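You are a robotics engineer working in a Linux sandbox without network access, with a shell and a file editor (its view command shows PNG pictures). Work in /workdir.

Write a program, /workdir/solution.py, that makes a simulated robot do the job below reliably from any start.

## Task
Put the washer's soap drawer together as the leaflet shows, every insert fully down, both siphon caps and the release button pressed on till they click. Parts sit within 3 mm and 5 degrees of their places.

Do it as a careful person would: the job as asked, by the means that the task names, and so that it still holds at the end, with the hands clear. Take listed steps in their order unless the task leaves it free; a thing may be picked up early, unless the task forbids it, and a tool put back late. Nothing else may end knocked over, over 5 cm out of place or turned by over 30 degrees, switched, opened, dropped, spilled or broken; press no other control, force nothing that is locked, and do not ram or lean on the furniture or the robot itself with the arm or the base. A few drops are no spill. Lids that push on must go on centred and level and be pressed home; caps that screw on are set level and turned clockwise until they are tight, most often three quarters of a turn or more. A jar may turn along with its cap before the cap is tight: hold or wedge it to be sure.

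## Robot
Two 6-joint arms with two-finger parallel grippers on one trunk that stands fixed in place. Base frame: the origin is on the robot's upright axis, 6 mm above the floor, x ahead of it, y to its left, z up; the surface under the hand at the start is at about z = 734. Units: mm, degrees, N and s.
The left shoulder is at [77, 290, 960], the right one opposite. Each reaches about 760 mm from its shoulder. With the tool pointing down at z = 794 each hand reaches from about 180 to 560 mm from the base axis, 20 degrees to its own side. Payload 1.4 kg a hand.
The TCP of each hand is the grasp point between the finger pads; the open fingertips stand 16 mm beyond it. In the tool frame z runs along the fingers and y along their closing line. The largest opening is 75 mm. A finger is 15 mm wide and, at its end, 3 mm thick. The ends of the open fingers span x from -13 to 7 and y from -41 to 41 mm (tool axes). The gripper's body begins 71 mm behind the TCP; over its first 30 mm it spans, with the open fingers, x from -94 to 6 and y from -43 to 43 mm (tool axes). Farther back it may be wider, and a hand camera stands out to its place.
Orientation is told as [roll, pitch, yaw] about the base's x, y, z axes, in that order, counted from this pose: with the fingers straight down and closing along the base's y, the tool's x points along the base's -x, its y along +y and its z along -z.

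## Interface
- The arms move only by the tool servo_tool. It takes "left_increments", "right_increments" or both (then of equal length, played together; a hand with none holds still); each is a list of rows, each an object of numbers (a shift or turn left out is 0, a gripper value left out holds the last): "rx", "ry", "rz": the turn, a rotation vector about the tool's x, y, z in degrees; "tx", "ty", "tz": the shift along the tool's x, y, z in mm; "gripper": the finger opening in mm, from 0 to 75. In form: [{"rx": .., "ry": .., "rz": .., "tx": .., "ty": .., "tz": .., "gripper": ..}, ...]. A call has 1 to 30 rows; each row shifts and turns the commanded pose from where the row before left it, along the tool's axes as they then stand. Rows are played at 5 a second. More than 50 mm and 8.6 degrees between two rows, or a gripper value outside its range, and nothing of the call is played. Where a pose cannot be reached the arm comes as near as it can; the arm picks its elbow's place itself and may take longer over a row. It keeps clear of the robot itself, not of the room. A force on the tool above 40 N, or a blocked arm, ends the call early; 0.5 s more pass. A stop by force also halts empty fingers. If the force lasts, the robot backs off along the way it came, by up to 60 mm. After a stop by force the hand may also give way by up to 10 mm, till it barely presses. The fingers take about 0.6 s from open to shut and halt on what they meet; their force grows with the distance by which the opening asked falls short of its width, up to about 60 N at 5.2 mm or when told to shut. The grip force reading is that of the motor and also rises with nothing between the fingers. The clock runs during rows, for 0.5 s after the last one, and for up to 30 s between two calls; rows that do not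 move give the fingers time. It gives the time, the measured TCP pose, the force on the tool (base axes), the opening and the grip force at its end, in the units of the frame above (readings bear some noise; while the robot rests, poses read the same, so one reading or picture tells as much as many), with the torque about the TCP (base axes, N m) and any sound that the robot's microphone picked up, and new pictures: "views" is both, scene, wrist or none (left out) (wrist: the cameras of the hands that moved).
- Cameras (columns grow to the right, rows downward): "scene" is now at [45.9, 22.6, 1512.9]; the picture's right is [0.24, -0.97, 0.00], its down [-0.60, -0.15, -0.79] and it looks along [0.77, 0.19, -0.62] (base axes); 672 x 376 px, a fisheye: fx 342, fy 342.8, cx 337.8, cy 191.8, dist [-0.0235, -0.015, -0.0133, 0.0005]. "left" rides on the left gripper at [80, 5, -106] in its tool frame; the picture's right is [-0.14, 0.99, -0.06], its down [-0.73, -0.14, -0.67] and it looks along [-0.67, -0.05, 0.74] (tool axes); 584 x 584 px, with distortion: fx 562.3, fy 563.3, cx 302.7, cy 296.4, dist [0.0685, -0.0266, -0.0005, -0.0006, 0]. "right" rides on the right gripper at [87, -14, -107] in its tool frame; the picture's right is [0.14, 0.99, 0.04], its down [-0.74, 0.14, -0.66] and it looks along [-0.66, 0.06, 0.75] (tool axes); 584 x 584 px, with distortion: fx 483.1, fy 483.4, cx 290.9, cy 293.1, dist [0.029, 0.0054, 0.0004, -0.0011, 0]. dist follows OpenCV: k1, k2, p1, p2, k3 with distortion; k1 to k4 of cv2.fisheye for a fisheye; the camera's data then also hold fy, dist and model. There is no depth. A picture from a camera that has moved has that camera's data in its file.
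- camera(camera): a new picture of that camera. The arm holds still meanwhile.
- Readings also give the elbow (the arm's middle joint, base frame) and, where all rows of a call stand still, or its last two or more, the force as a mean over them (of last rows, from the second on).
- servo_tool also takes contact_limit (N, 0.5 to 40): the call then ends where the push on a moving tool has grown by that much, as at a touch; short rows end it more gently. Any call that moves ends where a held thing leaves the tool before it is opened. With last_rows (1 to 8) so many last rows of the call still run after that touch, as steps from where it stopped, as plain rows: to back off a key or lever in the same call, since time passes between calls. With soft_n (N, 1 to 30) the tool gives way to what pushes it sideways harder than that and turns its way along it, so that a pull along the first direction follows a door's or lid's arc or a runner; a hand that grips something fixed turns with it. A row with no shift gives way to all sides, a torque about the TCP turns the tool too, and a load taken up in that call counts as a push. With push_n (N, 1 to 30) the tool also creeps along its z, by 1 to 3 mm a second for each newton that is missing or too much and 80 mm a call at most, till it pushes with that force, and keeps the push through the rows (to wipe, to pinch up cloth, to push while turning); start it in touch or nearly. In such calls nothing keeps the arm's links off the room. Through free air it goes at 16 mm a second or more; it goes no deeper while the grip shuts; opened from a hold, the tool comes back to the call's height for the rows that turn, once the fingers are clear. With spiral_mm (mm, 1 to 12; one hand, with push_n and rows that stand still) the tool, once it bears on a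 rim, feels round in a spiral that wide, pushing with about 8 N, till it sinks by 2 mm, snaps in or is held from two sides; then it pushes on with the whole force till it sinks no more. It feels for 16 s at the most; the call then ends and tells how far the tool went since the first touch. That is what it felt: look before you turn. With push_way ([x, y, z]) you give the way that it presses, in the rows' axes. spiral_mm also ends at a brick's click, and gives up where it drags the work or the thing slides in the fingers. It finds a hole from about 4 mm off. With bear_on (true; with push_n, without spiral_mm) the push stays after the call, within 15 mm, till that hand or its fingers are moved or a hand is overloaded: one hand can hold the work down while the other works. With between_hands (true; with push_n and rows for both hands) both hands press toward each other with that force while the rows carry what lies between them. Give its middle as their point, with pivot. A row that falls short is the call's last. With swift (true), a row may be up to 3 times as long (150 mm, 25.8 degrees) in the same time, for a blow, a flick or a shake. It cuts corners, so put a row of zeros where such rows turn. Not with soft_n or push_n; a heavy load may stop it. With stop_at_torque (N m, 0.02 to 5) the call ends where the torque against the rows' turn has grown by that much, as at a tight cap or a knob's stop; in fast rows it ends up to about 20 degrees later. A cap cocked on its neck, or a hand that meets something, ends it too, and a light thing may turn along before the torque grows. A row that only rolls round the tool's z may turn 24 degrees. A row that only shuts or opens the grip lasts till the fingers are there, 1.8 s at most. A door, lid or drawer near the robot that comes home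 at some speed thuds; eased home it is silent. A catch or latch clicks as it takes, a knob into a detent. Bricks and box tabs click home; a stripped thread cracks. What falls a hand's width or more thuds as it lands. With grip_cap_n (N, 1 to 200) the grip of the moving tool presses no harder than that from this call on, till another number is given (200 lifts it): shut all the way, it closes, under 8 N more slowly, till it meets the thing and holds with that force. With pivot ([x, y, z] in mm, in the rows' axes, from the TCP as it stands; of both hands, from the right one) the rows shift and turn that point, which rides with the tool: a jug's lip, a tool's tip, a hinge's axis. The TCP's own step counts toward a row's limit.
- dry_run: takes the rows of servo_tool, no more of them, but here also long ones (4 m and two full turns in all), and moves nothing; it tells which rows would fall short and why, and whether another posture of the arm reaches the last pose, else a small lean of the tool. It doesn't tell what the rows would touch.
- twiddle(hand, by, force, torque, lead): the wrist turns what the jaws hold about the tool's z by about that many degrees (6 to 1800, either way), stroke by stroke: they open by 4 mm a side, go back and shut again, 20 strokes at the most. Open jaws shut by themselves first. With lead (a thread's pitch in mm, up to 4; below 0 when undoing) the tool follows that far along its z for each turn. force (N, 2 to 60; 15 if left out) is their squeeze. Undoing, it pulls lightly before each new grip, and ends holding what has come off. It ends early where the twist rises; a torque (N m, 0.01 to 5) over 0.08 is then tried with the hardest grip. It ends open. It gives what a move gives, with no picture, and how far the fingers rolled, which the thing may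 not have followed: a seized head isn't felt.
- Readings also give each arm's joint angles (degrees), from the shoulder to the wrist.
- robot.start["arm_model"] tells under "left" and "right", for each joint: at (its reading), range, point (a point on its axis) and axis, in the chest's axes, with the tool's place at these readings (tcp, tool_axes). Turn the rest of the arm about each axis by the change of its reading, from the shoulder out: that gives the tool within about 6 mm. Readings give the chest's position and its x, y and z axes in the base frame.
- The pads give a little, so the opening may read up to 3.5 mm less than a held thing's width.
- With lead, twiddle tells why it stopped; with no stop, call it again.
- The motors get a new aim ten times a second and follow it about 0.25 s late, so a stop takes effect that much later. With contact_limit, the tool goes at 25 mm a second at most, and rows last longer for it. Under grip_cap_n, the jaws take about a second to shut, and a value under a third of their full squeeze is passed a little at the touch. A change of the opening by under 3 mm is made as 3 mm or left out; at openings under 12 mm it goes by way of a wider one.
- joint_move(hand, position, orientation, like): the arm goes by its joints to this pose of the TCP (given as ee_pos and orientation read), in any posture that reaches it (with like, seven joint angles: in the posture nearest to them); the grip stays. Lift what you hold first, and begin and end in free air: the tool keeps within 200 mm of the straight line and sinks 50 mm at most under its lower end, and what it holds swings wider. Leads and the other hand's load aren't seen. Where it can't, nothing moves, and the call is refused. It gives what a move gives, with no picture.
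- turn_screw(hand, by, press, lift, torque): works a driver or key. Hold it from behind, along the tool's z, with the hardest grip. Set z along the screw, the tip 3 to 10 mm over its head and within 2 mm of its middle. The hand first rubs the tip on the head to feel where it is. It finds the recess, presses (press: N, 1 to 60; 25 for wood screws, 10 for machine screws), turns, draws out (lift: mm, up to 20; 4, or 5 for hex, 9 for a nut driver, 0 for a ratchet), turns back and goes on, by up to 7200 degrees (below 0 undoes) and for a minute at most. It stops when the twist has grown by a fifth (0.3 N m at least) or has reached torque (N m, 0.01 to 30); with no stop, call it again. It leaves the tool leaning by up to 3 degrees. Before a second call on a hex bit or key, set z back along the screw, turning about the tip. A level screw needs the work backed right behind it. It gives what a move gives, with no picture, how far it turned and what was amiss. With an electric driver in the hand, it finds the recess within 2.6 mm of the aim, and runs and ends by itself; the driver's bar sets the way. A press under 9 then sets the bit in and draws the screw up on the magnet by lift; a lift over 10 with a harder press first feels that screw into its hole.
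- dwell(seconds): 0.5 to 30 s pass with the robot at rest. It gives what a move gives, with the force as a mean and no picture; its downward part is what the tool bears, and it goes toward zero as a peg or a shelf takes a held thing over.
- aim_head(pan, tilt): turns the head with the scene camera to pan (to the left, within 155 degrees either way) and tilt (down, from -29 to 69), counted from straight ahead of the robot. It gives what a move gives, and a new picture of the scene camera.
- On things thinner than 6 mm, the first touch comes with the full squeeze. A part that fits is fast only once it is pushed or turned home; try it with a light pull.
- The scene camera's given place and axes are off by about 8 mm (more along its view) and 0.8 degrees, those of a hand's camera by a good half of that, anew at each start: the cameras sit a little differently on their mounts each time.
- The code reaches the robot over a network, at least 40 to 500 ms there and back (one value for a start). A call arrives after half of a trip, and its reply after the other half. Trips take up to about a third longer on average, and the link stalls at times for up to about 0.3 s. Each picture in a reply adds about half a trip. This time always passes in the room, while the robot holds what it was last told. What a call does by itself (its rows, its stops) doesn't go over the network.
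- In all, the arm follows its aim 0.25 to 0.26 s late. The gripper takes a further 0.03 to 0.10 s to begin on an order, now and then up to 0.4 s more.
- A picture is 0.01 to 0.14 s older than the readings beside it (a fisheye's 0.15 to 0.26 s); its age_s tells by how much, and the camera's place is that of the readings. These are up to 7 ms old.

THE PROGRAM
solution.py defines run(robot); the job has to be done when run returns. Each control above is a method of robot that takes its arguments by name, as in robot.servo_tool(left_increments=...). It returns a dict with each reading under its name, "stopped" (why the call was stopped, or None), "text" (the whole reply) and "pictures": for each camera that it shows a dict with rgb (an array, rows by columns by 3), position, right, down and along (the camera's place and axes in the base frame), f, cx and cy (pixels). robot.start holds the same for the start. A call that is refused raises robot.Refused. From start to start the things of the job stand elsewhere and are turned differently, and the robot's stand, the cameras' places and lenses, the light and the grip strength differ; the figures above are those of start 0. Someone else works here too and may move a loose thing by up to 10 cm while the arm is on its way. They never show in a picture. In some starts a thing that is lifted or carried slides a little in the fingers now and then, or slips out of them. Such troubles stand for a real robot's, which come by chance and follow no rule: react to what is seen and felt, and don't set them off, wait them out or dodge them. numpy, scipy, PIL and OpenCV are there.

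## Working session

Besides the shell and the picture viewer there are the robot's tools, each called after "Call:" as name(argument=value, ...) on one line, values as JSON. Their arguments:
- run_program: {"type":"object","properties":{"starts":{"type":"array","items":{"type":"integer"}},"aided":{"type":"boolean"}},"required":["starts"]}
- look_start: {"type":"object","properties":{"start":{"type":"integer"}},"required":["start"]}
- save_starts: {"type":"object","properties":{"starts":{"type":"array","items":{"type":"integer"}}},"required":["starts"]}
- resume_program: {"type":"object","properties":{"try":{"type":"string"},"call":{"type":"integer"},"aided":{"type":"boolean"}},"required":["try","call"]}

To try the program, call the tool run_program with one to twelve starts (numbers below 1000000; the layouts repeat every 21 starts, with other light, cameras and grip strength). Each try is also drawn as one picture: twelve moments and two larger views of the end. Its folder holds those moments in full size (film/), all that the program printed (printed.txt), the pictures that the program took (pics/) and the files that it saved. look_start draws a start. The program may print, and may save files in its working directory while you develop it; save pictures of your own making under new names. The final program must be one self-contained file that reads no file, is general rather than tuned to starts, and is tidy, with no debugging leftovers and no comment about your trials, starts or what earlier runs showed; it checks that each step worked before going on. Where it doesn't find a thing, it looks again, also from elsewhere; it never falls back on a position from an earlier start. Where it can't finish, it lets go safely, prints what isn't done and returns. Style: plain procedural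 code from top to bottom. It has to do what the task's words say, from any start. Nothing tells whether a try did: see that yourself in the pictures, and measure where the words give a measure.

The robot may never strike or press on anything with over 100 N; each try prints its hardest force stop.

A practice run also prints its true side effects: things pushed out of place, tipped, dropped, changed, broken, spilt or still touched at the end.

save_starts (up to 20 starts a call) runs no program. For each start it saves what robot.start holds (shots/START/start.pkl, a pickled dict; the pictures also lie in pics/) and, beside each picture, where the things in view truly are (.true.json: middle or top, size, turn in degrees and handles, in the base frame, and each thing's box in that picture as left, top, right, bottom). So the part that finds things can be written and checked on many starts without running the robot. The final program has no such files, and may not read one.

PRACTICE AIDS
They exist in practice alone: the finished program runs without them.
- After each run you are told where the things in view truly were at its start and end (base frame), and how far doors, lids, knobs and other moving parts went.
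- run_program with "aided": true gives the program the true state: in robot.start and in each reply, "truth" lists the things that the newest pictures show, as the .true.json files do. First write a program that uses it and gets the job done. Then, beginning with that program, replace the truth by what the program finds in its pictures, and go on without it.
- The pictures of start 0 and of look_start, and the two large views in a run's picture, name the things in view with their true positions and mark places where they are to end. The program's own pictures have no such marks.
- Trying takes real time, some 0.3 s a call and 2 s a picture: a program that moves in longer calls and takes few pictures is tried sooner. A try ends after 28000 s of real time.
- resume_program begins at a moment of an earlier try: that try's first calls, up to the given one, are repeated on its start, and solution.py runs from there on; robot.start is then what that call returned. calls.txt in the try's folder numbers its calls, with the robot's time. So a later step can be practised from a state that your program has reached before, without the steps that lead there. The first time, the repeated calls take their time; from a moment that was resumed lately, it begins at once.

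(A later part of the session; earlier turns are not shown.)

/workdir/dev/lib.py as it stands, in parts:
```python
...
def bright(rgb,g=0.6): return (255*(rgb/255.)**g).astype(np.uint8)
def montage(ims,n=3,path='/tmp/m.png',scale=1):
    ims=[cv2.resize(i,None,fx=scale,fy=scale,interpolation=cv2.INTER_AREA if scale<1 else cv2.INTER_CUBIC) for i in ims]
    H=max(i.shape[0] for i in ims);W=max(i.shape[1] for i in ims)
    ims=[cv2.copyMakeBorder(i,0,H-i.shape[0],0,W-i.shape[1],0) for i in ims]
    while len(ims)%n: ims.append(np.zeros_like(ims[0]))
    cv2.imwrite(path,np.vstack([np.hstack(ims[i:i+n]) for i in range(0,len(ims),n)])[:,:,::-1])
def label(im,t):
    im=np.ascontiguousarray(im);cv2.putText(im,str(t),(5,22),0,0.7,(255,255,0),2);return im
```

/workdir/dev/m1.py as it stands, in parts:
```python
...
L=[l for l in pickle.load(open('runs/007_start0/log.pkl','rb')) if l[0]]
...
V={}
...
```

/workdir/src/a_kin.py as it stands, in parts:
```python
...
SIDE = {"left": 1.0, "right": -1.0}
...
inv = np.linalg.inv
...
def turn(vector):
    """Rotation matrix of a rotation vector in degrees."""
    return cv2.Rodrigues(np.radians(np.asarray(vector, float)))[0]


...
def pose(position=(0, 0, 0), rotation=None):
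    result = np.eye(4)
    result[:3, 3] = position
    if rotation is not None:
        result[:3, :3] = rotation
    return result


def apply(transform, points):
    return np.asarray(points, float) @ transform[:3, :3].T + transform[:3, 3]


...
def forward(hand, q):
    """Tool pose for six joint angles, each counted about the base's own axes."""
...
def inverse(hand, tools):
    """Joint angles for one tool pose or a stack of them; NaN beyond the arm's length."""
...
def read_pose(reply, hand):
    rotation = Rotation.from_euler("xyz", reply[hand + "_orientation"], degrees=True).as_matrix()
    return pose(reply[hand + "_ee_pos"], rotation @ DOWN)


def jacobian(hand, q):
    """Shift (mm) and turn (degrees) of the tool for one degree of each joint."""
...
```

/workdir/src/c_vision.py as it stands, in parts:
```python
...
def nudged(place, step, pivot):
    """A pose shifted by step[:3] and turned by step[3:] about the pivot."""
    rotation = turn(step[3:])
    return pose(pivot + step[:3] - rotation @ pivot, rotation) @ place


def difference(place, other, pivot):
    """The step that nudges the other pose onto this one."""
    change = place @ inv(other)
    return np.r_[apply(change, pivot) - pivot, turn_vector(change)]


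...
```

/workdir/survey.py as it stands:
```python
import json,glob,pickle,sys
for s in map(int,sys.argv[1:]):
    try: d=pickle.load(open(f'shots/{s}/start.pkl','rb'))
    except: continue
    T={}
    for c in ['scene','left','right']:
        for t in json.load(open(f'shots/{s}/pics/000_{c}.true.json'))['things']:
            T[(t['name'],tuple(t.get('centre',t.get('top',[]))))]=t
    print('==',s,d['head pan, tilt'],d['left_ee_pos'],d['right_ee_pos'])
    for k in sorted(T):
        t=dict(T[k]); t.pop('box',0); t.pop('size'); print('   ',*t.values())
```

View /workdir/start0/pics/000_scene.png

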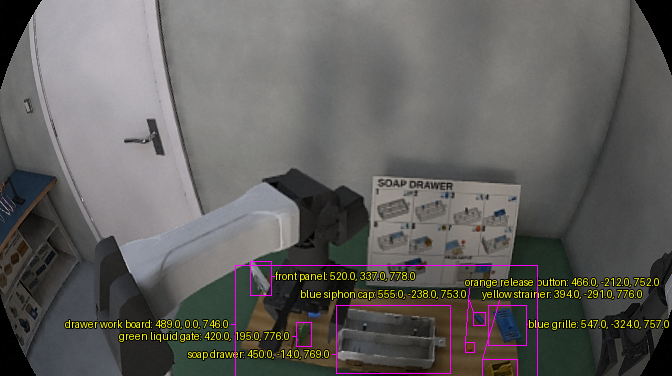

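```bash
cd /workdir && python survey.py $(seq 0 20) | cut -c1-150; cat dev/bundle.py; cat shots/0/pics/000_scene.true.json | head -c 1500
```

```text
== 0 [13.8, 38.0] [304.4, 137.0, 1010.6] [265.2, -458.4, 1001.5]
    blue grille [547.0, -324.0, 757.0] 18.0 0 [745.0, 768.0]
    blue siphon cap [489.0, 191.0, 753.0] 123.0 90 [745.0, 761.0]
    blue siphon cap [555.0, -238.0, 753.0] -161.0 90 [745.0, 761.0]
    drawer work board [489.0, 0.0, 746.0] -86.0 0 [733.0, 759.0]
    front panel [520.0, 337.0, 778.0] 139.0 0 [745.0, 811.0]
    green liquid gate [420.0, 195.0, 776.0] -105.0 0 [745.0, 807.0]
    grey divider [515.0, 223.0, 776.0] -86.0 0 [745.0, 807.0]
    orange release button [466.0, -212.0, 752.0] -131.0 0 [745.0, 759.0]
    soap drawer [450.0, -14.0, 769.0] -86.0 0 [745.0, 793.0]
    yellow strainer [394.0, -291.0, 776.0] 13.0 0 [745.0, 807.0]
== 1 [-6.3, 68.8] [255.2, 469.2, 967.6] [266.4, -455.5, 966.3]
    blue grille [627.0, -194.0, 755.0] 32.0 0 [744.0, 767.0]
    blue siphon cap [558.0, -153.0, 752.0] 157.0 89 [741.0, 762.0]
    blue siphon cap [658.0, 280.0, 740.0] -6.0 89 [729.0, 750.0]
    front panel [444.0, 279.0, 777.0] -46.0 0 [744.0, 810.0]
    green liquid gate [558.0, 236.0, 775.0] 97.0 0 [744.0, 806.0]
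    grey divider [454.0, 224.0, 775.0] 97.0 0 [744.0, 806.0]
    yellow strainer [426.0, -277.0, 769.0] 109.0 12 [732.0, 806.0]
== 2 [18.3, 47.0] [255.1, 472.2, 982.3] [299.5, -141.3, 984.9]
    blue grille [633.0, -352.0, 771.0] 12.0 0 [760.0, 783.0]
    blue siphon cap [514.0, 105.0, 768.0] -147.0 90 [760.0, 776.0]
    drawer work board [525.0, -43.0, 761.0] -86.0 0 [748.0, 774.0]
    front panel [507.0, 271.0, 793.0] -65.0 0 [760.0, 826.0]
    green liquid gate [447.0, 152.0, 791.0] 93.0 0 [760.0, 822.0]
    grey divider [557.0, 159.0, 791.0] 80.0 0 [760.0, 822.0]
    orange release button [400.0, -313.0, 755.0] -117.0 0 [748.0, 762.0]
    soap drawer [485.0, -56.0, 784.0] -86.0 0 [760.0, 808.0]
    yellow strainer [429.0, -378.0, 791.0] 100.0 0 [760.0, 822.0]
== 3 [15.9, 68.8] [293.1, 156.6, 972.5] [309.7, -115.6, 973.2]
    blue grille [554.0, -236.0, 759.0] -178.0 0 [748.0, 771.0]
    blue siphon cap [554.0, -9.0, 756.0] 21.0 90 [748.0, 764.0]
    blue siphon cap [620.0, -171.0, 756.0] -135.0 90 [748.0, 764.0]
    drawer work board [493.0, 24.0, 749.0] -87.0 0 [736.0, 762.0]
    front panel [540.0, 337.0, 781.0] 43.0 0 [748.0, 814.0]
    green liquid gate [516.0, 222.0, 779.0] 92.0 0 [748.0, 810.0]
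    grey divider [416.0, 261.0, 779.0] 77.0 0 [748.0, 810.0]
    orange release button [398.0, -234.0, 755.0] 169.0 0 [748.0, 762.0]
    soap drawer [454.0, 10.0, 772.0] -87.0 0 [748.0, 796.0]
    yellow strainer [468.0, -283.0, 779.0] -69.0 0 [748.0, 810.0]
== 4 [-19.7, 62.6] [272.3, 457.1, 972.9] [252.1, -98.4, 1013.6]
    blue grille [500.0, -276.0, 762.0] 2.0 0 [750.0, 773.0]
    blue siphon cap [646.0, -205.0, 752.0] 8.0 180 [738.0, 766.0]
    blue siphon cap [661.0, 224.0, 758.0] 101.0 90 [750.0, 766.0]
    drawer work board [525.0, -28.0, 751.0] -96.0 0 [738.0, 764.0]
    front panel [494.0, 264.0, 783.0] 101.0 0 [750.0, 816.0]
    green liquid gate [572.0, 171.0, 781.0] 78.0 0 [750.0, 812.0]
    grey divider [482.0, 218.0, 781.0] 96.0 0 [750.0, 812.0]
    orange release button [359.0, -307.0, 748.0] 92.0 88 [734.0, 762.0]
    soap drawer [484.0, -35.0, 774.0] -96.0 0 [750.0, 798.0]
    yellow strainer [409.0, -362.0, 781.0] 179.0 0 [750.0, 812.0]
== 5 [0.9, 56.7] [284.5, 429.6, 1010.0] [237.1, -497.9, 984.8]
    blue grille [649.0, -397.0, 773.0] -136.0 0 [761.0, 784.0]
    blue siphon cap [561.0, 116.0, 769.0] 145.0 90 [761.0, 777.0]
    front panel [555.0, 223.0, 794.0] -126.0 0 [761.0, 827.0]
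    green liquid gate [557.0, 160.0, 792.0] 95.0 0 [761.0, 823.0]
    grey divider [460.0, 130.0, 792.0] 84.0 0 [761.0, 823.0]
    yellow strainer [411.0, -398.0, 786.0] 18.0 19 [749.0, 822.0]
== 6 [9.0, 45.3] [243.4, 480.5, 1022.8] [276.1, -439.2, 975.4]
    blue grille [583.0, -380.0, 765.0] -27.0 0 [754.0, 777.0]
    blue siphon cap [414.0, 111.0, 762.0] -88.0 90 [754.0, 770.0]
    front panel [602.0, 282.0, 787.0] -19.0 0 [754.0, 820.0]
    green liquid gate [547.0, 151.0, 785.0] 73.0 0 [754.0, 816.0]
    grey divider [448.0, 190.0, 785.0] 100.0 0 [754.0, 816.0]
    orange release button [446.0, -436.0, 749.0] 44.0 0 [742.0, 756.0]
    yellow strainer [489.0, -285.0, 785.0] 40.0 0 [754.0, 816.0]
== 7 [-34.4, 68.8] [298.5, 397.5, 978.7] [290.2, -266.7, 1017.7]
    blue grille [546.0, -421.0, 766.0] 177.0 0 [754.0, 777.0]
    blue siphon cap [522.0, -324.0, 762.0] 169.0 89 [751.0, 773.0]
    blue siphon cap [632.0, -245.0, 762.0] -94.0 88 [751.0, 773.0]
    drawer work board [523.0, -135.0, 755.0] -92.0 0 [742.0, 768.0]
    front panel [447.0, 183.0, 787.0] 21.0 0 [754.0, 820.0]
    green liquid gate [466.0, 88.0, 785.0] 88.0 0 [754.0, 816.0]
    grey divider [575.0, 63.0, 785.0] 100.0 0 [754.0, 816.0]
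    orange release button [436.0, -451.0, 761.0] -101.0 0 [754.0, 768.0]
    soap drawer [482.0, -144.0, 778.0] -92.0 0 [754.0, 802.0]
    yellow strainer [444.0, -522.0, 773.0] 137.0 0 [742.0, 804.0]
== 8 [4.6, 62.1] [304.0, 387.7, 968.8] [313.9, -238.6, 1017.9]
    blue grille [603.0, -509.0, 755.0] -6.0 0 [743.0, 766.0]
    blue siphon cap [725.0, -189.0, 739.0] 24.0 89 [729.0, 750.0]
    drawer work board [556.0, -183.0, 744.0] -96.0 0 [731.0, 757.0]
    front panel [594.0, 153.0, 776.0] 61.0 0 [743.0, 809.0]
    green liquid gate [620.0, 56.0, 774.0] 75.0 0 [743.0, 805.0]
    grey divider [500.0, 60.0, 774.0] -84.0 0 [743.0, 805.0]
    orange release button [415.0, -452.0, 750.0] 21.0 0 [743.0, 757.0]
    soap drawer [515.0, -190.0, 767.0] -96.0 0 [743.0, 791.0]
    yellow strainer [416.0, -393.0, 774.0] 28.0 0 [743.0, 805.0]
== 9 [13.1, 68.8] [293.8, 408.3, 975.3] [317.1, -233.3, 978.3]
    blue grille [489.0, -485.0, 765.0] -44.0 0 [753.0, 776.0]
    blue siphon cap [588.0, -302.0, 761.0] 50.0 90 [753.0, 769.0]
    drawer work board [495.0, -160.0, 754.0] -94.0 0 [741.0, 767.0]
    front panel [499.0, 176.0, 786.0] -115.0 0 [753.0, 819.0]
    green liquid gate [564.0, 32.0, 784.0] 69.0 0 [753.0, 815.0]
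    grey divider [457.0, 84.0, 784.0] 79.0 0 [753.0, 815.0]
    orange release button [403.0, -472.0, 760.0] -7.0 0 [753.0, 767.0]
    soap drawer [454.0, -169.0, 777.0] -94.0 0 [753.0, 801.0]
    yellow strainer [438.0, -344.0, 784.0] 66.0 0 [753.0, 815.0]
== 10 [-15.0, 39.6] [278.8, 435.8, 966.3] [297.9, -148.2, 967.5]
    blue grille [535.0, -418.0, 754.0] -31.0 0 [742.0, 765.0]
    blue siphon cap [463.0, -371.0, 750.0] 160.0 89 [739.0, 761.0]
    blue siphon cap [604.0, 181.0, 750.0] -155.0 89 [739.0, 761.0]
    drawer work board [494.0, -66.0, 743.0] -96.0 0 [730.0, 756.0]
    front panel [425.0, 230.0, 775.0] 109.0 0 [742.0, 808.0]
    green liquid gate [465.0, 141.0, 773.0] -87.0 0 [742.0, 804.0]
    grey divider [553.0, 168.0, 773.0] -106.0 0 [742.0, 804.0]
    orange release button [324.0, -174.0, 737.0] 76.0 180 [730.0, 744.0]
    soap drawer [453.0, -73.0, 766.0] -96.0 0 [742.0, 790.0]
    yellow strainer [327.0, -240.0, 768.0] 128.0 13 [730.0, 806.0]
== 11 [-10.4, 50.1] [274.6, 452.2, 978.8] [253.4, -475.3, 1011.8]
    blue grille [537.0, -275.0, 767.0] -122.0 0 [756.0, 779.0]
    blue siphon cap [509.0, 271.0, 763.0] -166.0 89 [753.0, 774.0]
    front panel [466.0, 303.0, 789.0] 110.0 0 [756.0, 822.0]
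    green liquid gate [537.0, 235.0, 787.0] 93.0 0 [756.0, 818.0]
    grey divider [437.0, 199.0, 787.0] 74.0 0 [756.0, 818.0]
    orange release button [394.0, -253.0, 751.0] -94.0 0 [744.0, 758.0]
    yellow strainer [404.0, -360.0, 781.0] 78.0 28 [744.0, 819.0]
== 12 [2.6, 51.9] [275.8, 443.2, 972.9] [296.5, -148.5, 1006.7]
    blue grille [495.0, -334.0, 762.0] 84.0 0 [750.0, 773.0]
    blue siphon cap [561.0, -378.0, 758.0] 168.0 90 [750.0, 766.0]
    drawer work board [499.0, -53.0, 751.0] -95.0 0 [738.0, 764.0]
    front panel [417.0, 282.0, 783.0] 173.0 0 [750.0, 816.0]
    green liquid gate [453.0, 171.0, 781.0] 85.0 0 [750.0, 812.0]
    grey divider [551.0, 140.0, 781.0] -90.0 0 [750.0, 812.0]
    orange release button [404.0, -431.0, 745.0] 150.0 0 [738.0, 752.0]
    soap drawer [459.0, -61.0, 774.0] -95.0 0 [750.0, 798.0]
    yellow strainer [336.0, -222.0, 769.0] 85.0 0 [738.0, 800.0]
== 13 [1.9, 62.1] [283.0, 436.2, 982.7] [303.0, -147.3, 1017.1]
    blue grille [592.0, -337.0, 770.0] 3.0 0 [758.0, 781.0]
    blue siphon cap [579.0, -241.0, 766.0] -49.0 90 [758.0, 774.0]
    blue siphon cap [627.0, 192.0, 766.0] -166.0 90 [758.0, 774.0]
    drawer work board [533.0, -58.0, 759.0] -87.0 0 [746.0, 772.0]
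    front panel [422.0, 211.0, 791.0] -115.0 0 [758.0, 824.0]
    green liquid gate [560.0, 164.0, 789.0] 94.0 0 [758.0, 820.0]
    grey divider [455.0, 158.0, 789.0] 93.0 0 [758.0, 820.0]
    orange release button [408.0, -221.0, 753.0] 21.0 0 [746.0, 760.0]
    soap drawer [494.0, -72.0, 782.0] -87.0 0 [758.0, 806.0]
    yellow strainer [396.0, -363.0, 777.0] 20.0 0 [746.0, 808.0]
== 14 [-15.8, 67.6] [251.5, 478.4, 972.6] [274.3, -450.2, 973.3]
    blue grille [615.0, -260.0, 762.0] -140.0 0 [750.0, 773.0]
    blue siphon cap [545.0, -149.0, 758.0] 46.0 90 [750.0, 766.0]
    blue siphon cap [604.0, 275.0, 758.0] 38.0 90 [750.0, 766.0]
    front panel [465.0, 327.0, 783.0] -88.0 0 [750.0, 816.0]
    green liquid gate [445.0, 232.0, 781.0] -86.0 0 [750.0, 812.0]
    grey divider [542.0, 236.0, 781.0] -76.0 0 [750.0, 812.0]
    orange release button [395.0, -247.0, 745.0] -35.0 0 [738.0, 752.0]
    yellow strainer [492.0, -275.0, 781.0] 110.0 0 [750.0, 812.0]
== 15 [17.1, 62.8] [274.1, 443.9, 1006.1] [281.6, -179.2, 1014.9]
    blue grille [631.0, -385.0, 770.0] 1.0 12 [748.0, 791.0]
    blue siphon cap [563.0, -88.0, 768.0] 179.0 89 [757.0, 778.0]
    drawer work board [501.0, -66.0, 761.0] -90.0 0 [748.0, 774.0]
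    front panel [506.0, 274.0, 793.0] 88.0 0 [760.0, 826.0]
    green liquid gate [551.0, 131.0, 791.0] 77.0 0 [760.0, 822.0]
    grey divider [426.0, 175.0, 791.0] 76.0 0 [760.0, 822.0]
    soap drawer [461.0, -78.0, 784.0] -90.0 0 [760.0, 808.0]
    yellow strainer [386.0, -276.0, 791.0] 50.0 0 [760.0, 822.0]
== 16 [-0.9, 60.8] [311.6, 110.2, 975.8] [299.4, -141.1, 974.9]
    blue grille [587.0, -369.0, 761.0] 42.0 0 [750.0, 773.0]
    blue siphon cap [612.0, 32.0, 758.0] -154.0 90 [750.0, 766.0]
    blue siphon cap [630.0, -190.0, 746.0] 14.0 89 [735.0, 756.0]
    drawer work board [506.0, -38.0, 751.0] -93.0 0 [738.0, 764.0]
    front panel [424.0, 257.0, 783.0] -72.0 0 [750.0, 816.0]
    green liquid gate [559.0, 179.0, 781.0] -93.0 0 [750.0, 812.0]
    grey divider [454.0, 185.0, 781.0] 87.0 0 [750.0, 812.0]
    orange release button [390.0, -344.0, 757.0] 80.0 0 [750.0, 764.0]
    soap drawer [466.0, -48.0, 774.0] -93.0 0 [750.0, 798.0]
    yellow strainer [450.0, -231.0, 781.0] 92.0 0 [750.0, 812.0]
== 17 [16.0, 68.8] [296.4, 151.2, 973.3] [304.0, -129.7, 999.0]
    blue grille [604.0, -393.0, 760.0] 167.0 0 [748.0, 771.0]
    blue siphon cap [516.0, 98.0, 756.0] 101.0 90 [748.0, 764.0]
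    blue siphon cap [569.0, 108.0, 756.0] 84.0 90 [748.0, 764.0]
    drawer work board [546.0, -75.0, 749.0] -85.0 0 [736.0, 762.0]
    front panel [445.0, 175.0, 781.0] -64.0 0 [748.0, 814.0]
    green liquid gate [565.0, 148.0, 779.0] 95.0 0 [748.0, 810.0]
    grey divider [444.0, 116.0, 779.0] 93.0 0 [748.0, 810.0]
    orange release button [502.0, -445.0, 743.0] 19.0 0 [736.0, 750.0]
    soap drawer [507.0, -90.0, 772.0] -85.0 0 [748.0, 796.0]
    yellow strainer [515.0, -278.0, 779.0] -132.0 0 [748.0, 810.0]
== 18 [14.6, 64.4] [273.7, 453.4, 1002.9] [253.3, -473.9, 977.1]
    blue grille [596.0, -203.0, 766.0] 79.0 0 [754.0, 777.0]
    blue siphon cap [545.0, -364.0, 762.0] -45.0 90 [754.0, 771.0]
    blue siphon cap [637.0, -105.0, 762.0] 122.0 90 [754.0, 770.0]
    front panel [532.0, 282.0, 787.0] -113.0 0 [754.0, 820.0]
    green liquid gate [530.0, 228.0, 785.0] 109.0 0 [754.0, 816.0]
    grey divider [445.0, 179.0, 785.0] 95.0 0 [754.0, 816.0]
    orange release button [520.0, -297.0, 761.0] -178.0 0 [754.0, 768.0]
    yellow strainer [430.0, -226.0, 785.0] -147.0 0 [754.0, 816.0]
== 19 [-19.6, 36.0] [227.9, 491.3, 1011.8] [286.4, -424.7, 973.4]
    blue grille [562.0, -240.0, 763.0] 167.0 0 [751.0, 774.0]
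    blue siphon cap [554.0, -95.0, 759.0] 96.0 89 [748.0, 770.0]
    blue siphon cap [592.0, -69.0, 759.0] 80.0 89 [748.0, 770.0]
    front panel [455.0, 319.0, 784.0] -100.0 0 [751.0, 817.0]
    green liquid gate [515.0, 284.0, 782.0] 97.0 0 [751.0, 813.0]
    grey divider [408.0, 287.0, 782.0] 100.0 0 [751.0, 813.0]
    orange release button [452.0, -297.0, 758.0] -43.0 0 [751.0, 765.0]
    yellow strainer [492.0, -153.0, 782.0] -175.0 0 [751.0, 813.0]
== 20 [-2.5, 58.9] [287.3, 425.9, 1009.5] [335.4, -205.5, 968.8]
    blue grille [549.0, -414.0, 755.0] 105.0 0 [744.0, 767.0]
    blue siphon cap [615.0, -258.0, 752.0] 131.0 90 [744.0, 760.0]
    drawer work board [527.0, -85.0, 745.0] -88.0 0 [732.0, 758.0]
    front panel [563.0, 199.0, 777.0] -81.0 0 [744.0, 810.0]
    green liquid gate [560.0, 136.0, 775.0] 92.0 0 [744.0, 806.0]
    grey divider [468.0, 116.0, 775.0] 101.0 0 [744.0, 806.0]
    orange release button [395.0, -220.0, 739.0] 180.0 0 [732.0, 746.0]
    soap drawer [488.0, -98.0, 768.0] -88.0 0 [744.0, 792.0]
    yellow strainer [382.0, -417.0, 768.0] 126.0 14 [732.0, 805.0]
__name__='x';exec(open('/workdir/dev/m1.py').read())
from scipy.spatial import cKDTree
def bundle(build,P,free,views,poses,reaches=(4,3,2,2,1.5,1.2,1.2),belief=trust([20]*3+[4]*3),ps=2.0):
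    P=dict(P);P0=dict(P);poses=list(poses);exp=list(poses)
    for reach in reaches:
        S=build(P);Sd=[build({**P,k:P[k]+0.003}) for k in free]
        n=len(free);N=n+6*len(views);H=np.zeros((N,N));g=np.zeros(N)
        for vi,v in enumerate(views):
            poses[vi]=T=fit_edges([v],S,poses[vi],belief,(reach,),expected=exp[vi])['pose']
            own,found,nrm,st,off=match_edges(v,S,T,reach);pts=apply(T,own);px=project(v,pts);piv=T[:3,3]
            sl=np.stack([((project(v,pts+.1*e)-px)*nrm).sum(1)*10 for e in np.eye(3)],1)
            J=np.zeros((len(own),N));J[:,n+6*vi:n+6*vi+6]=np.c_[sl,np.radians(np.cross(pts-piv,sl))]
            eye=apply(inv(T),v['pose'][:3,3])
            for k,s in enumerate(Sd):
                o=outline(s,eye)[0];d,i=cKDTree(o).query(own);dp=(o[i]-own)/0.003*(d<0.02)[:,None]
                J[:,k]=(sl*(dp@T[:3,:3].T)).sum(1)
            w=.5*st/(1+(off/(.7*reach))**2)**2
            H+=J.T@(J*w[:,None]);g+=J.T@(w*off);sl_=slice(n+6*vi,n+6*vi+6);H[sl_,sl_]+=belief;g[sl_]-=belief@difference(T,exp[vi],piv)
        H[:n,:n]+=np.eye(n)/ps**2;g[:n]-=np.array([P[k]-P0[k] for k in free])/ps**2
        d=np.linalg.solve(H,g)
        for k,x in zip(free,d):P[k]+=x
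        for vi in range(len(views)):poses[vi]=nudged(poses[vi],d[n+6*vi:n+6*vi+6],poses[vi][:3,3])
    sd=np.sqrt(np.diag(inv(H))[:n])
    print(', '.join('%s=%.2f(%.2f)'%(k,P[k],s) for k,s in zip(free,sd)))
    return P,poses
{"time_s": 0.0, "things": [{"name": "grey divider", "centre": [515.0, 223.0, 776.0], "size": [3.0, 54.0, 62.0], "yaw": -86.0, "tilt": 0, "foot_top_z": [745.0, 807.0]}, {"name": "green liquid gate", "centre": [420.0, 195.0, 776.0], "size": [3.0, 54.0, 62.0], "yaw": -105.0, "tilt": 0, "foot_top_z": [745.0, 807.0], "box": [296, 322, 311, 346]}, {"name": "yellow strainer", "centre": [394.0, -291.0, 776.0], "size": [44.0, 54.0, 62.0], "yaw": 13.0, "tilt": 0, "foot_top_z": [745.0, 807.0], "box": [482, 359, 517, 386]}, {"name": "blue grille", "centre": [547.0, -324.0, 757.0], "size": [101.0, 54.0, 23.0], "yaw": 18.0, "tilt": 0, "foot_top_z": [745.0, 768.0], "box": [488, 305, 526, 345]}, {"name": "front panel", "centre": [520.0, 337.0, 778.0], "size": [21.0, 150.0, 66.0], "yaw": 139.0, "tilt": 0, "foot_top_z": [745.0, 811.0], "box": [250, 261, 271, 295]}, {"name": "blue siphon cap", "centre": [489.0, 191.0, 753.0], "size": [16.0, 16.0, 28.0], "yaw": 123.0, "tilt": 90, "foot_top_z": [745.0, 761.0]}, {"name": "blue siphon cap", "centre": [555.0, -238.0, 753.0], "size": [16.0, 16.0, 28.0], "yaw": -161.0, "tilt": 90, "foot_top_z": [745.0, 761.0], "box": [473, 312, 485, 325]}, {"name": "orange release button", "centre": [466.0, -212.0, 752.0], "size": [20.0, 20.0, 14.0], "yaw": -131.0, "tilt": 0, "foot_top_z": [745.0, 759.0], "box": [465, 342, 474, 352]}, {"name": "soap drawer", "centre": [450.0, -14.0, 769.0], "size": [257.0, 120.0, 48.0], "yaw": -86.0, "tilt": 0, "foot_top_z": [745.0, 7
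```

```bash
cd /workdir && cat > /tmp/a.py <<'E'
__name__='x';exec(open('/workdir/dev/m1.py').read())
for i,l in enumerate(L): print(i,l[0],l[1],end='; ')
montage([label(bright(V[i]['raw'])[::-1,::-1],i) for i in (1,3,11,19,28,34)],3,scale=0.8)
cv2.imwrite('/tmp/s.png',cv2.resize(bright(L[0][3]['pictures']['scene']['rgb']),None,fx=2,fy=2,interpolation=cv2.INTER_CUBIC)[:,:,::-1])
print(L[3][3]['text'])
print([ (k,type(v)) for k,v in L[3][3].items()])
E
python /tmp/a.py
```

```text
0 scene scene; 1 drawer right; 2 drawer right; 3 drawer right; 4 drawer right; 5 drawer right; 6 drawer right; 7 drawer right; 8 drawer right; 9 drawer right; 10 drawer right; 11 strainer right; 12 strainer right; 13 strainer right; 14 strainer right; 15 strainer right; 16 grille right; 17 grille right; 18 grille right; 19 button right; 20 button right; 21 drawer left; 22 drawer left; 23 drawer left; 24 drawer left; 25 drawer left; 26 drawer left; 27 drawer left; 28 panel left; 29 panel left; 30 panel left; 31 panel left; 32 panel left; 33 panel left; 34 gate left; 35 gate left; 36 gate left; 37 gate left; 38 divider left; 39 divider left; 40 fingers left; 41 fingers left; 42 fingers left; 43 fingers left; 44 fingers left; 45 fingers left; 46 fingers left; time_s: 23.1
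left_ee_pos: [270.4, 451.3, 978.8]
left_orientation: [-0.1, 0.9, 0.6]
left_ft_force: [3.3, 1.6, 0.3]
left_mean force: [3.06, 1.35, 1.3]
left_torque: [0.0, 0.04, -0.01]
left_finger_gap: 75.0
left_finger_force: 0.0
left_joint angles: [-30.6, 6.0, 0.0, 98.7, 76.1, 90.4, -30.0]
left_elbow: [101.1, 323.9, 1223.0]
right_ee_pos: [434.6, -95.9, 881.0]
right_orientation: [0.2, -1.7, 45.3]
right_ft_force: [-0.6, -1.2, 1.4]
right_mean force: [0.12, -0.37, 1.26]
right_torque: [0.02, 0.05, 0.04]
right_finger_gap: 75.0
right_finger_force: 0.0
right_joint angles: [29.9, 46.3, 0.0, 62.1, 70.1, 89.3, -15.4]
right_elbow: [243.1, -195.1, 1143.0]
right joints allow a turn about the tool's z of: [130.0, -100.0]
chest position: [0.1, -0.0, 960.0]
chest axes: [[1.0, 0.0, 0.0], [0.0, 1.0, 0.0], [0.0, 0.0, 1.0]]
head pan, tilt: [-5.1, 58.1]
[('stopped', <class 'NoneType'>), ('text', <class 'str'>), ('time_s', <class 'float'>), ('left_ee_pos', <class 'list'>), ('left_orientation', <class 'list'>), ('left_ft_force', <class 'list'>), ('left_mean force', <class 'list'>), ('left_torque', <class 'list'>), ('left_finger_gap', <class 'float'>), ('left_finger_force', <class 'float'>), ('left_joint angles', <class 'list'>), ('left_elbow', <class 'list'>), ('right_ee_pos', <class 'list'>), ('right_orientation', <class 'list'>), ('right_ft_force', <class 'list'>), ('right_mean force', <class 'list'>), ('right_torque', <class 'list'>), ('right_finger_gap', <class 'float'>), ('right_finger_force', <class 'float'>), ('right_joint angles', <class 'list'>), ('right_elbow', <class 'list'>), ("right joints allow a turn about the tool's z of", <class 'list'>), ('chest position', <class 'list'>), ('chest axes', <class 'list'>), ('head pan, tilt', <class 'list'>), ('truth', <class 'list'>), ('pictures', <class 'dict'>)]
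```

View /tmp/m.png

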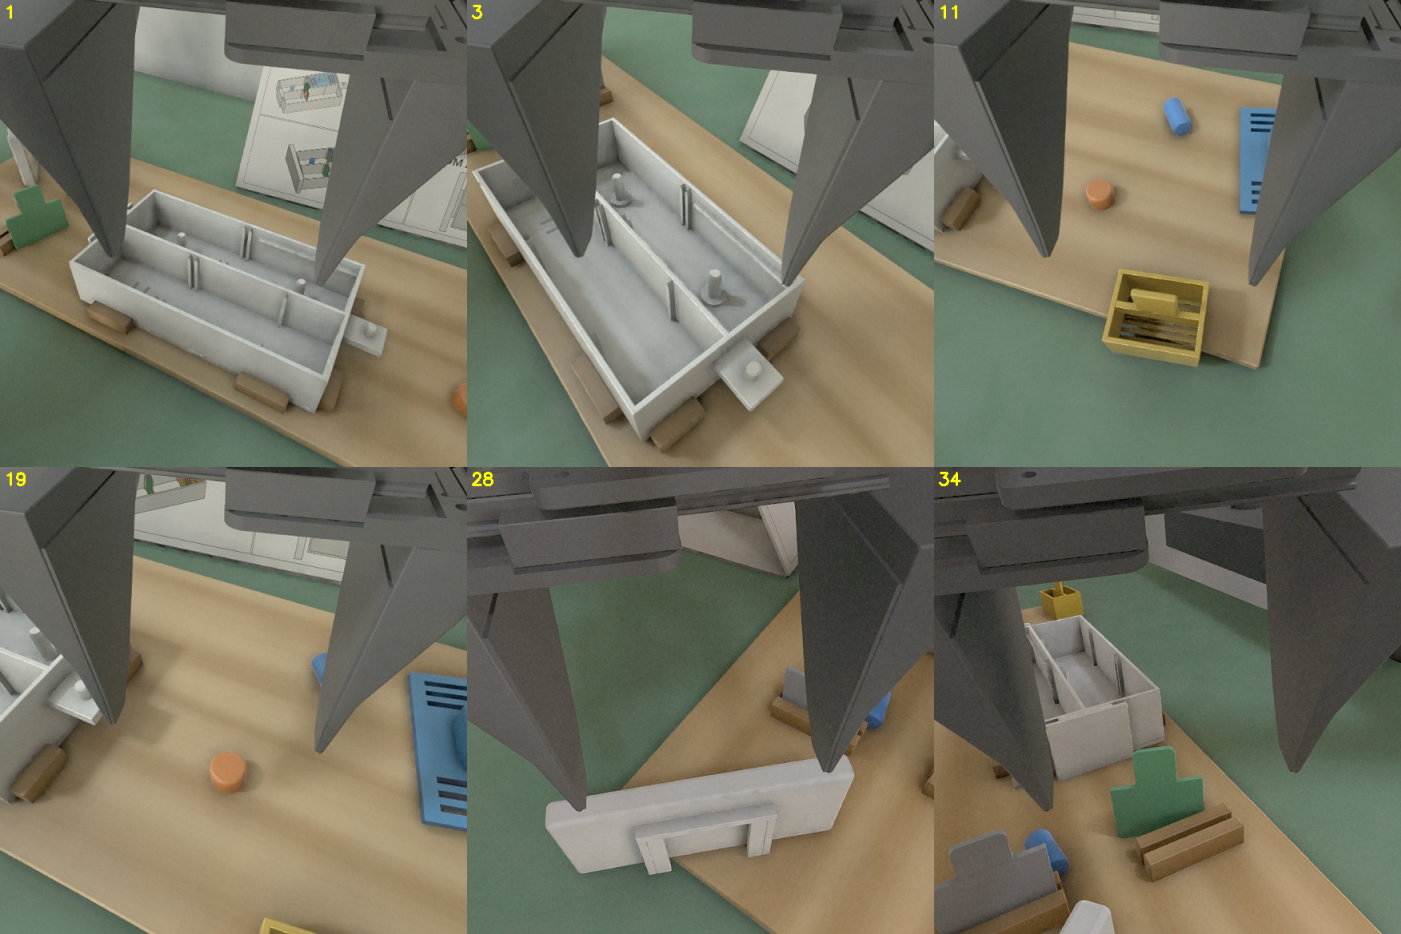

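View /tmp/s.png

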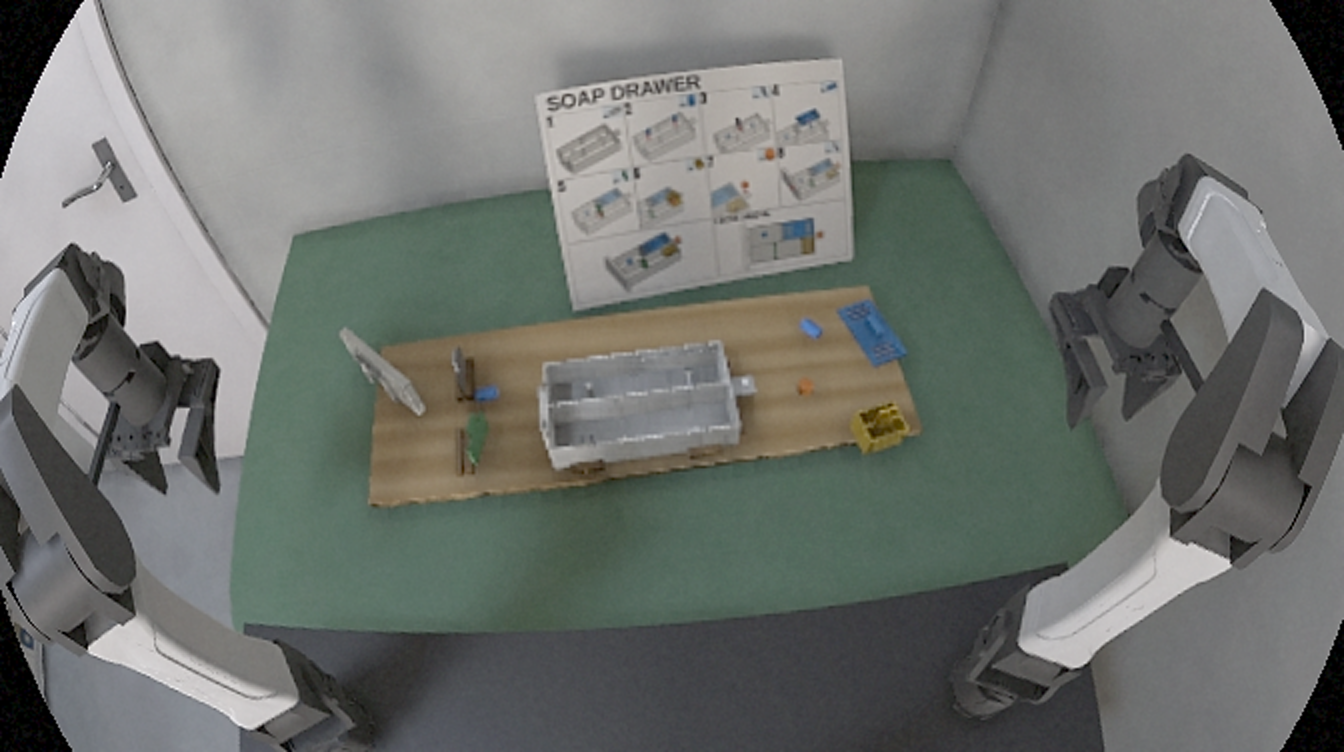

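```bash
cd /workdir && cat dev/k5.py; cat > /tmp/a.py <<'E'
exec(open('/workdir/dev/v.py').read())
LG=pickle.load(open('runs/009_start21/log.pkl','rb'))
h='right'
for tag in ('j1','j2','j3','j4'):
    S=[l for l in LG if l[0]==tag];q0=inverse(h,S[-1][2]);j=int(tag[1])
    print(tag,q0)
    print(' '.join('%.2f:%.2f'%((inverse(h,l[2])-q0)[j],(inverse(h,read_pose(l[3],h))-q0)[j]) for l in S))
S=[l for l in LG if l[0]=='j3']
for l in S[:24]:
    r=l[3];q=inverse(h,read_pose(r,h));J=jacobian(h,q);tau=-(J[:3].T@np.array(r[h+'_ft_force'])*0.0573+J[3:].T@np.array(r[h+'_torque']))
    print(inverse(h,l[2])-q,np.degrees(tau/[80,80,80,10,10,10]),r['time_s'])
E
python /tmp/a.py
```

```text
import sys;sys.path.insert(0,'dev')
from lib import *
exec(open('src/a_kin.py').read())
A=[l for l in pickle.load(open('runs/007_start0/log.pkl','rb')) if l[2] is not None]
for h in HANDS:
    E=np.array([inverse(h,l[2])-inverse(h,read_pose(l[3],h)) for l in A if l[1]==h])
    for c in np.array_split(E,3):print(h,c.min(0),c.max(0))
A=pickle.load(open(glob.glob('runs/009*/log.pkl')[0],'rb'))
h='right'
for j in (3,1):
  S=[l for l in A if l[0]=='j%d'%j];q0=inverse(h,S[-1][2])
  for l in S[1::3]:
    q=inverse(h,read_pose(l[3],h));J=jacobian(h,q);J[:3]*=180/np.pi/1000
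    print('%.2f'%(inverse(h,l[2])-q0)[j],(q-q0)[1:4],(-J[:3,:3].T@l[3]['right_ft_force'])[1:],(-J[3:,3:].T@l[3]['right_torque'])[0].round(2))
j1 [27.42 51.1  59.83 59.15 -1.29 -7.31]
0.15:-0.61 0.30:-0.54 0.45:-0.54 0.60:-0.53 0.75:-0.50 0.90:-0.45 1.05:-0.45 1.20:-0.44 1.35:-0.44 1.50:0.33 1.65:0.34 1.80:0.34 1.95:0.36 2.10:0.38 2.25:0.49 2.40:0.89 2.55:1.01 2.70:1.01 2.85:1.30 3.00:1.41 3.00:1.64 3.00:1.64 3.00:1.64 2.85:1.71 2.70:1.87 2.55:1.86 2.40:1.87 2.25:1.84 2.10:1.83 1.95:1.85 1.80:1.94 1.65:1.94 1.50:1.93 1.35:1.87 1.20:1.87 1.05:1.84 0.90:1.89 0.75:1.90 0.60:1.86 0.45:1.82 0.30:1.86 0.15:1.87 0.00:1.84 -0.15:1.84 -0.30:1.41 -0.45:1.42 -0.60:1.39 -0.75:1.38 -0.90:0.91 -1.05:0.90 -1.20:0.89 -1.35:0.87 -1.50:0.57 -1.65:0.15 -1.80:0.15 -1.95:0.13 -2.10:-0.23 -2.25:-0.26 0.00:-0.17
j2 [27.42 51.1  59.83 59.15 -1.29 -7.31]
0.12:0.36 0.24:0.33 0.36:0.40 0.48:0.38 0.60:0.38 0.72:0.82 0.84:0.86 0.96:0.84 1.08:1.04 1.20:1.17 1.32:1.13 1.44:1.08 1.56:1.64 1.68:2.09 1.80:2.03 1.92:1.95 2.04:1.95 2.16:1.88 2.28:2.39 2.40:2.23 2.40:2.23 2.40:2.23 2.40:2.23 2.28:2.22 2.16:2.28 2.04:2.19 1.92:2.41 1.80:2.22 1.68:2.22 1.56:1.89 1.44:1.91 1.32:1.95 1.20:1.53 1.08:1.65 0.96:1.65 0.84:1.45 0.72:1.04 0.60:0.78 0.48:0.81 0.36:0.81 0.24:0.59 0.12:0.29 0.00:0.26 -0.12:-0.16 -0.24:-0.23 -0.36:-0.20 -0.48:-0.20 -0.60:-0.31 -0.72:-0.26 -0.84:-0.26 -0.96:-0.52 -1.08:-1.24 -1.20:-1.27 -1.32:-1.24 -1.44:-1.19 -1.56:-1.89 -1.68:-1.98 -1.80:-1.96 0.00:-0.83
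j3 [27.42 51.1  59.83 59.15 -1.29 -7.31]
0.08:0.50 0.16:0.40 0.24:0.40 0.32:0.51 0.40:0.51 0.48:0.54 0.56:0.54 0.64:0.58 0.72:0.58 0.80:0.68 0.88:0.68 0.96:0.68 1.04:0.77 1.12:0.80 1.20:0.97 1.28:1.13 1.36:1.26 1.44:1.27 1.52:1.77 1.60:1.92 1.60:1.92 1.60:1.92 1.60:1.92 1.52:1.92 1.44:1.92 1.36:1.92 1.28:1.93 1.20:1.93 1.12:1.93 1.04:1.93 0.96:1.87 0.88:1.52 0.80:1.52 0.72:1.52 0.64:1.49 0.56:1.49 0.48:1.49 0.40:1.29 0.32:1.31 0.24:1.29 0.16:1.29 0.08:1.01 0.00:1.05 -0.08:1.02 -0.16:1.02 -0.24:1.01 -0.32:1.01 -0.40:0.99 -0.48:0.80 -0.56:0.28 -0.64:-0.06 -0.72:-0.30 -0.80:-0.30 -0.88:-0.44 -0.96:-0.44 -1.04:-0.46 -1.12:-0.46 -1.20:-0.46 0.00:-0.45
j4 [27.42 51.1  59.83 59.15 -1.29 -7.31]
0.08:0.50 0.16:0.50 0.24:0.50 0.32:0.50 0.40:0.51 0.48:0.53 0.56:0.56 0.64:0.55 0.72:0.55 0.80:0.55 0.88:0.55 0.96:0.55 1.04:0.63 1.12:0.64 1.20:0.70 1.28:0.71 1.36:0.61 1.44:0.60 1.52:1.10 1.60:1.10 1.60:1.10 1.60:1.10 1.60:1.10 1.52:1.10 1.44:1.10 1.36:1.21 1.28:1.12 1.20:1.12 1.12:1.12 1.04:1.12 0.96:1.12 0.88:1.12 0.80:1.12 0.72:1.00 0.64:1.00 0.56:1.01 0.48:1.01 0.40:1.01 0.32:1.01 0.24:1.01 0.16:0.79 0.08:0.69 0.00:0.70 -0.08:0.71 -0.16:0.71 -0.24:0.71 -0.32:0.51 -0.40:0.41 -0.48:0.41 -0.56:0.41 -0.64:0.11 -0.72:0.11 -0.80:0.11 -0.88:-0.10 -0.96:-0.20 -1.04:-0.20 -1.12:-0.20 -1.20:-0.40 0.00:-0.29
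[-0.11  0.75  0.71 -0.42 -0.47 -0.5 ] [ 0.29  0.22  0.1  -0.37  0.89 -0.35] 53.1
[-0.14  0.78  0.38 -0.24 -0.49 -0.47] [ 0.07  0.5   0.44  1.36  0.1  -0.3 ] 53.9
[-0.14  0.78  0.38 -0.16 -0.49 -0.47] [-0.18  0.23  0.28  1.19 -0.64  0.25] 54.6
[-0.14  0.72  0.46 -0.19 -0.5  -0.47] [-0.19 -0.59 -1.21 -8.09 -0.66 -0.32] 55.4
[-0.14  0.72  0.46 -0.11 -0.5  -0.47] [ 0.25 -0.27 -0.99 -7.51  0.57 -0.45] 56.2
[-0.15  0.7   0.5  -0.06 -0.5  -0.46] [ 0.04 -0.16 -0.46 -3.29 -0.03 -0.2 ] 56.9
[-0.15  0.7   0.5   0.02 -0.5  -0.46] [ 0.12  0.16 -0.19 -2.56  0.33 -0.26] 57.7
[-0.17  0.68  0.57  0.06 -0.5  -0.44] [-0.13  0.06 -0.09 -1.18 -0.46 -0.21] 58.5
[-0.17  0.68  0.57  0.14 -0.5  -0.44] [ 0.03  0.43  0.33  0.82 -0.02 -0.29] 59.3
[-0.13  0.7   0.45  0.12 -0.53 -0.48] [-0.1  -0.01 -0.39 -3.47 -0.43 -0.16] 60.0
[-0.15  0.7   0.45  0.2  -0.53 -0.45] [ 0.15 -0.22 -0.62 -4.48  0.43 -0.63] 60.8
[-0.15  0.7   0.45  0.28 -0.53 -0.45] [ 0.36  0.09 -0.4  -4.05  0.84 -0.56] 61.6
[-0.15  0.7   0.44  0.27 -0.54 -0.45] [-0.01 -0.21 -0.68 -5.   -0.11 -0.33] 62.4
[-0.16  0.69  0.48  0.32 -0.54 -0.44] [-0.26 -0.28 -0.38 -2.11 -0.84  0.11] 63.1
[-0.18  0.78  0.35  0.23 -0.46 -0.42] [-0.46 -0.3  -0.6  -3.94 -1.42  0.03] 63.9
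[-0.18  0.7   0.48  0.15 -0.47 -0.41] [-0.13  0.17 -0.58 -5.96 -0.62 -0.36] 64.7
[-0.18  0.68  0.54  0.1  -0.48 -0.42] [ 0.11 -0.11 -0.75 -6.18  0.42 -0.42] 65.5
[-0.16  0.7   0.53  0.17 -0.48 -0.43] [ 0.14 -0.07 -0.28 -2.14  0.31 -0.38] 66.2
[-0.16  0.75  0.37 -0.25 -0.47 -0.52] [-0.28 -0.8  -1.55 -9.98 -0.71 -0.09] 67.0
[-0.19  0.67  0.51 -0.32 -0.48 -0.48] [-0.07 -0.62 -1.25 -8.2  -0.19 -0.43] 67.8
[-0.19  0.67  0.51 -0.32 -0.48 -0.48] [-0.07 -0.49 -1.18 -8.24 -0.02 -0.46] 68.5
[-0.19  0.67  0.51 -0.32 -0.48 -0.48] [-0.06 -0.52 -1.26 -8.81 -0.23 -0.32] 69.3
[-0.19  0.67  0.51 -0.32 -0.48 -0.48] [ -0.02  -0.94  -1.69 -10.66  -0.02  -0.41] 70.1
[-0.19  0.67  0.51 -0.4  -0.48 -0.48] [-0.2  -0.33 -1.06 -7.86 -0.62 -0.38] 70.9
```

```bash
cd /workdir && cat > /tmp/b.py <<'E'
__name__='x';exec(open('/workdir/dev/m1.py').read())
from scipy.optimize import least_squares
dp=pickle.load(open('dev/dp3.pkl','rb'))
def grav(h,q):
    # potential-energy gradients of masses at hand, wrist, elbow
    def U(q):
        T=forward(h,q);e=264*np.cos(np.radians(q[1]));w=e+(turn(Y*(q[1]+q[2]-90))@(245,0,60))[2]
        return 0.9*apply(T,(-40,0,-100))[2]+1.0*w+1.5*e
    return np.array([(U(q+s)-U(q))/0.01 for s in np.eye(6)*.01])*57.3*9.81e-3
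for mode in ('off','off+sag','off+tool','off+sag+tool','off+sag+tool+base'):
  def res(x,pr=False):
    D=pose(x[:3]+(449,-3,745),turn(Z*(x[3]-86)));out=[]
    for i,P in dp.items():
        h=V[i]['hand'];p=x[4:28] if h=='left' else x[28:52];q=inverse(h,V[i]['tool'])
        T=forward(h,q+p[:6]-('sag' in mode)*p[6:12]*grav(h,q))
        if 'tool' in mode: T=T@pose(p[12:15],turn(p[15:18]))
        if 'base' in mode: T=nudged(T,p[18:24],np.array([60,300*SIDE[h],960]))
        d=difference(T@inv(V[i]['tool'])@P,D,T[:3,3]);out+=list(d/[.5,.5,.5,.15,.15,.15])
        if pr: print(i,h,q.round(),d)
    return np.r_[out,x[:4]/[.5,.5,.5,.3],x[4:]/np.tile([3]*6+[.2,.2,.2,1,1,1]+[4]*3+[1]*3+[2]*3+[.5]*3,2)]
  s=least_squares(res,np.zeros(52));r=s.fun[:6*len(dp)].reshape(-1,6)*[.5,.5,.5,.15,.15,.15]
  print(mode,r.std(0));print(s.x[:4]);print(s.x[4:].reshape(2,-1))
  if mode=='off+sag+tool':res(s.x,True)
E
python /tmp/b.py
```

```text
off [1.07 1.53 0.65 0.33 0.15 0.14]
[-1.06 -0.36  0.78 -0.74]
[[-0.3   0.07 -1.    0.69  0.5  -0.61  0.    0.    0.    0.    0.    0.   -0.    0.    0.    0.    0.    0.    0.   -0.   -0.   -0.    0.    0.  ]
 [-0.66  1.22 -0.93  1.77  0.68  1.69  0.    0.    0.    0.    0.    0.    0.    0.    0.    0.    0.    0.    0.    0.    0.    0.    0.    0.  ]]
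off+sag [0.89 1.32 0.44 0.34 0.13 0.14]
[-1.11 -0.21  0.53 -0.67]
[[-0.3  -0.96 -2.18  0.63  0.53 -0.53  0.    0.1   0.28  2.02  0.75 -0.   -0.   -0.   -0.    0.    0.    0.    0.    0.   -0.   -0.    0.   -0.  ]
 [-0.64  1.5  -2.48  1.71  0.69  1.72  0.   -0.02  0.33  0.94  0.44 -0.01  0.    0.    0.    0.    0.    0.    0.    0.    0.    0.    0.    0.  ]]
off+tool [0.67 0.72 0.64 0.11 0.07 0.12]
[-0.64 -0.88  0.05 -0.46]
[[-0.44 -0.09  0.44 -0.7   0.44 -0.22 -0.    0.   -0.    0.    0.   -0.   -0.36  2.12 -4.36  0.11  0.16 -0.08 -0.    0.    0.   -0.    0.    0.  ]
 [-0.64  0.98 -0.95  1.74  0.63  1.73 -0.    0.   -0.    0.    0.   -0.    1.04 -1.81  2.49 -0.26  0.45 -0.11  0.    0.    0.    0.    0.    0.  ]]
off+sag+tool [0.53 0.68 0.45 0.1  0.08 0.12]
[-0.76 -0.57 -0.06 -0.35]
[[-0.46 -1.21 -0.61 -0.77  0.55 -0.08  0.    0.1   0.25  0.72 -0.08 -0.   -0.21  1.83 -4.31  0.17  0.1  -0.08 -0.    0.   -0.    0.   -0.    0.  ]
 [-0.6   1.18 -1.79  1.86  0.62  1.8  -0.   -0.01  0.14  0.95  0.21 -0.01  0.99 -1.75  3.02 -0.28  0.42 -0.12  0.    0.    0.    0.    0.    0.  ]]
1 right [ 40.  23.  85.  64.  -3. -20.] [ 0.78  0.38  0.45 -0.11  0.09 -0.03]
2 right [28. 37. 68. 69.  8. 61.] [ 0.05  0.17  0.08  0.01 -0.   -0.08]
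3 right [30. 46. 62. 70.  1. 15.] [-0.55  1.18 -0.8  -0.12 -0.07  0.17]
4 right [27. 43. 71. 66.  0. 63.] [ 0.99 -0.62  0.28 -0.01  0.06 -0.04]
5 right [ 26.  41.  74.  66.   0. 108.] [-0.23 -0.11  0.25  0.05 -0.08 -0.1 ]
6 right [ 35.  57.  44.  79.   1. -35.] [-1.36  0.51 -0.12  0.15 -0.04  0.21]
7 right [ 30.  46.  64.  72.   1. -74.] [-0.09 -1.85  0.32  0.11 -0.2  -0.25]
8 right [ 45.  51.  53.  68.  -7. -45.] [-0.23  0.2   0.18 -0.09  0.06 -0.  ]
10 right [ 0. 32. 89. 59. 29. 89.] [-0.22 -0.37 -0.72  0.16 -0.06  0.06]
21 left [-43.  27.  78.  66.   3.  22.] [ 0.18  0.    0.75 -0.08 -0.03  0.12]
22 left [-31.  41.  72.  66.   0. -59.] [ 0.3   0.6  -0.6  -0.    0.11  0.02]
23 left [-36.  52.  54.  80.   9. -54.] [-0.14  0.41 -0.01  0.11 -0.03 -0.08]
24 left [-29.  44.  71.  67.   0. -17.] [ 0.21 -0.46  0.26 -0.02 -0.03  0.06]
25 left [ -29.   39.   76.   66.    0. -106.] [-0.12 -0.54  0.22 -0.18 -0.08 -0.21]
26 left [ -5.  27.  96.  53. -29. -85.] [-0.35 -0.07 -0.64  0.06  0.1   0.03]
off+sag+tool+base [0.46 0.62 0.33 0.07 0.08 0.12]
[-0.22 -0.06  0.06 -0.25]
[[-0.33 -0.81  0.33 -0.77  0.21 -0.08 -0.    0.06  0.05  0.77 -0.03 -0.   -0.35  1.93 -4.4   0.21  0.05 -0.08  0.05  0.23  0.02  0.35 -0.18 -0.01]
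 [-0.45  0.13 -0.43  1.57  0.8   1.76 -0.    0.01  0.04  0.72  0.4  -0.01  1.29 -1.82  2.05 -0.28  0.36 -0.11  3.43  0.66 -0.93 -0.27  0.1  -0.01]]
```

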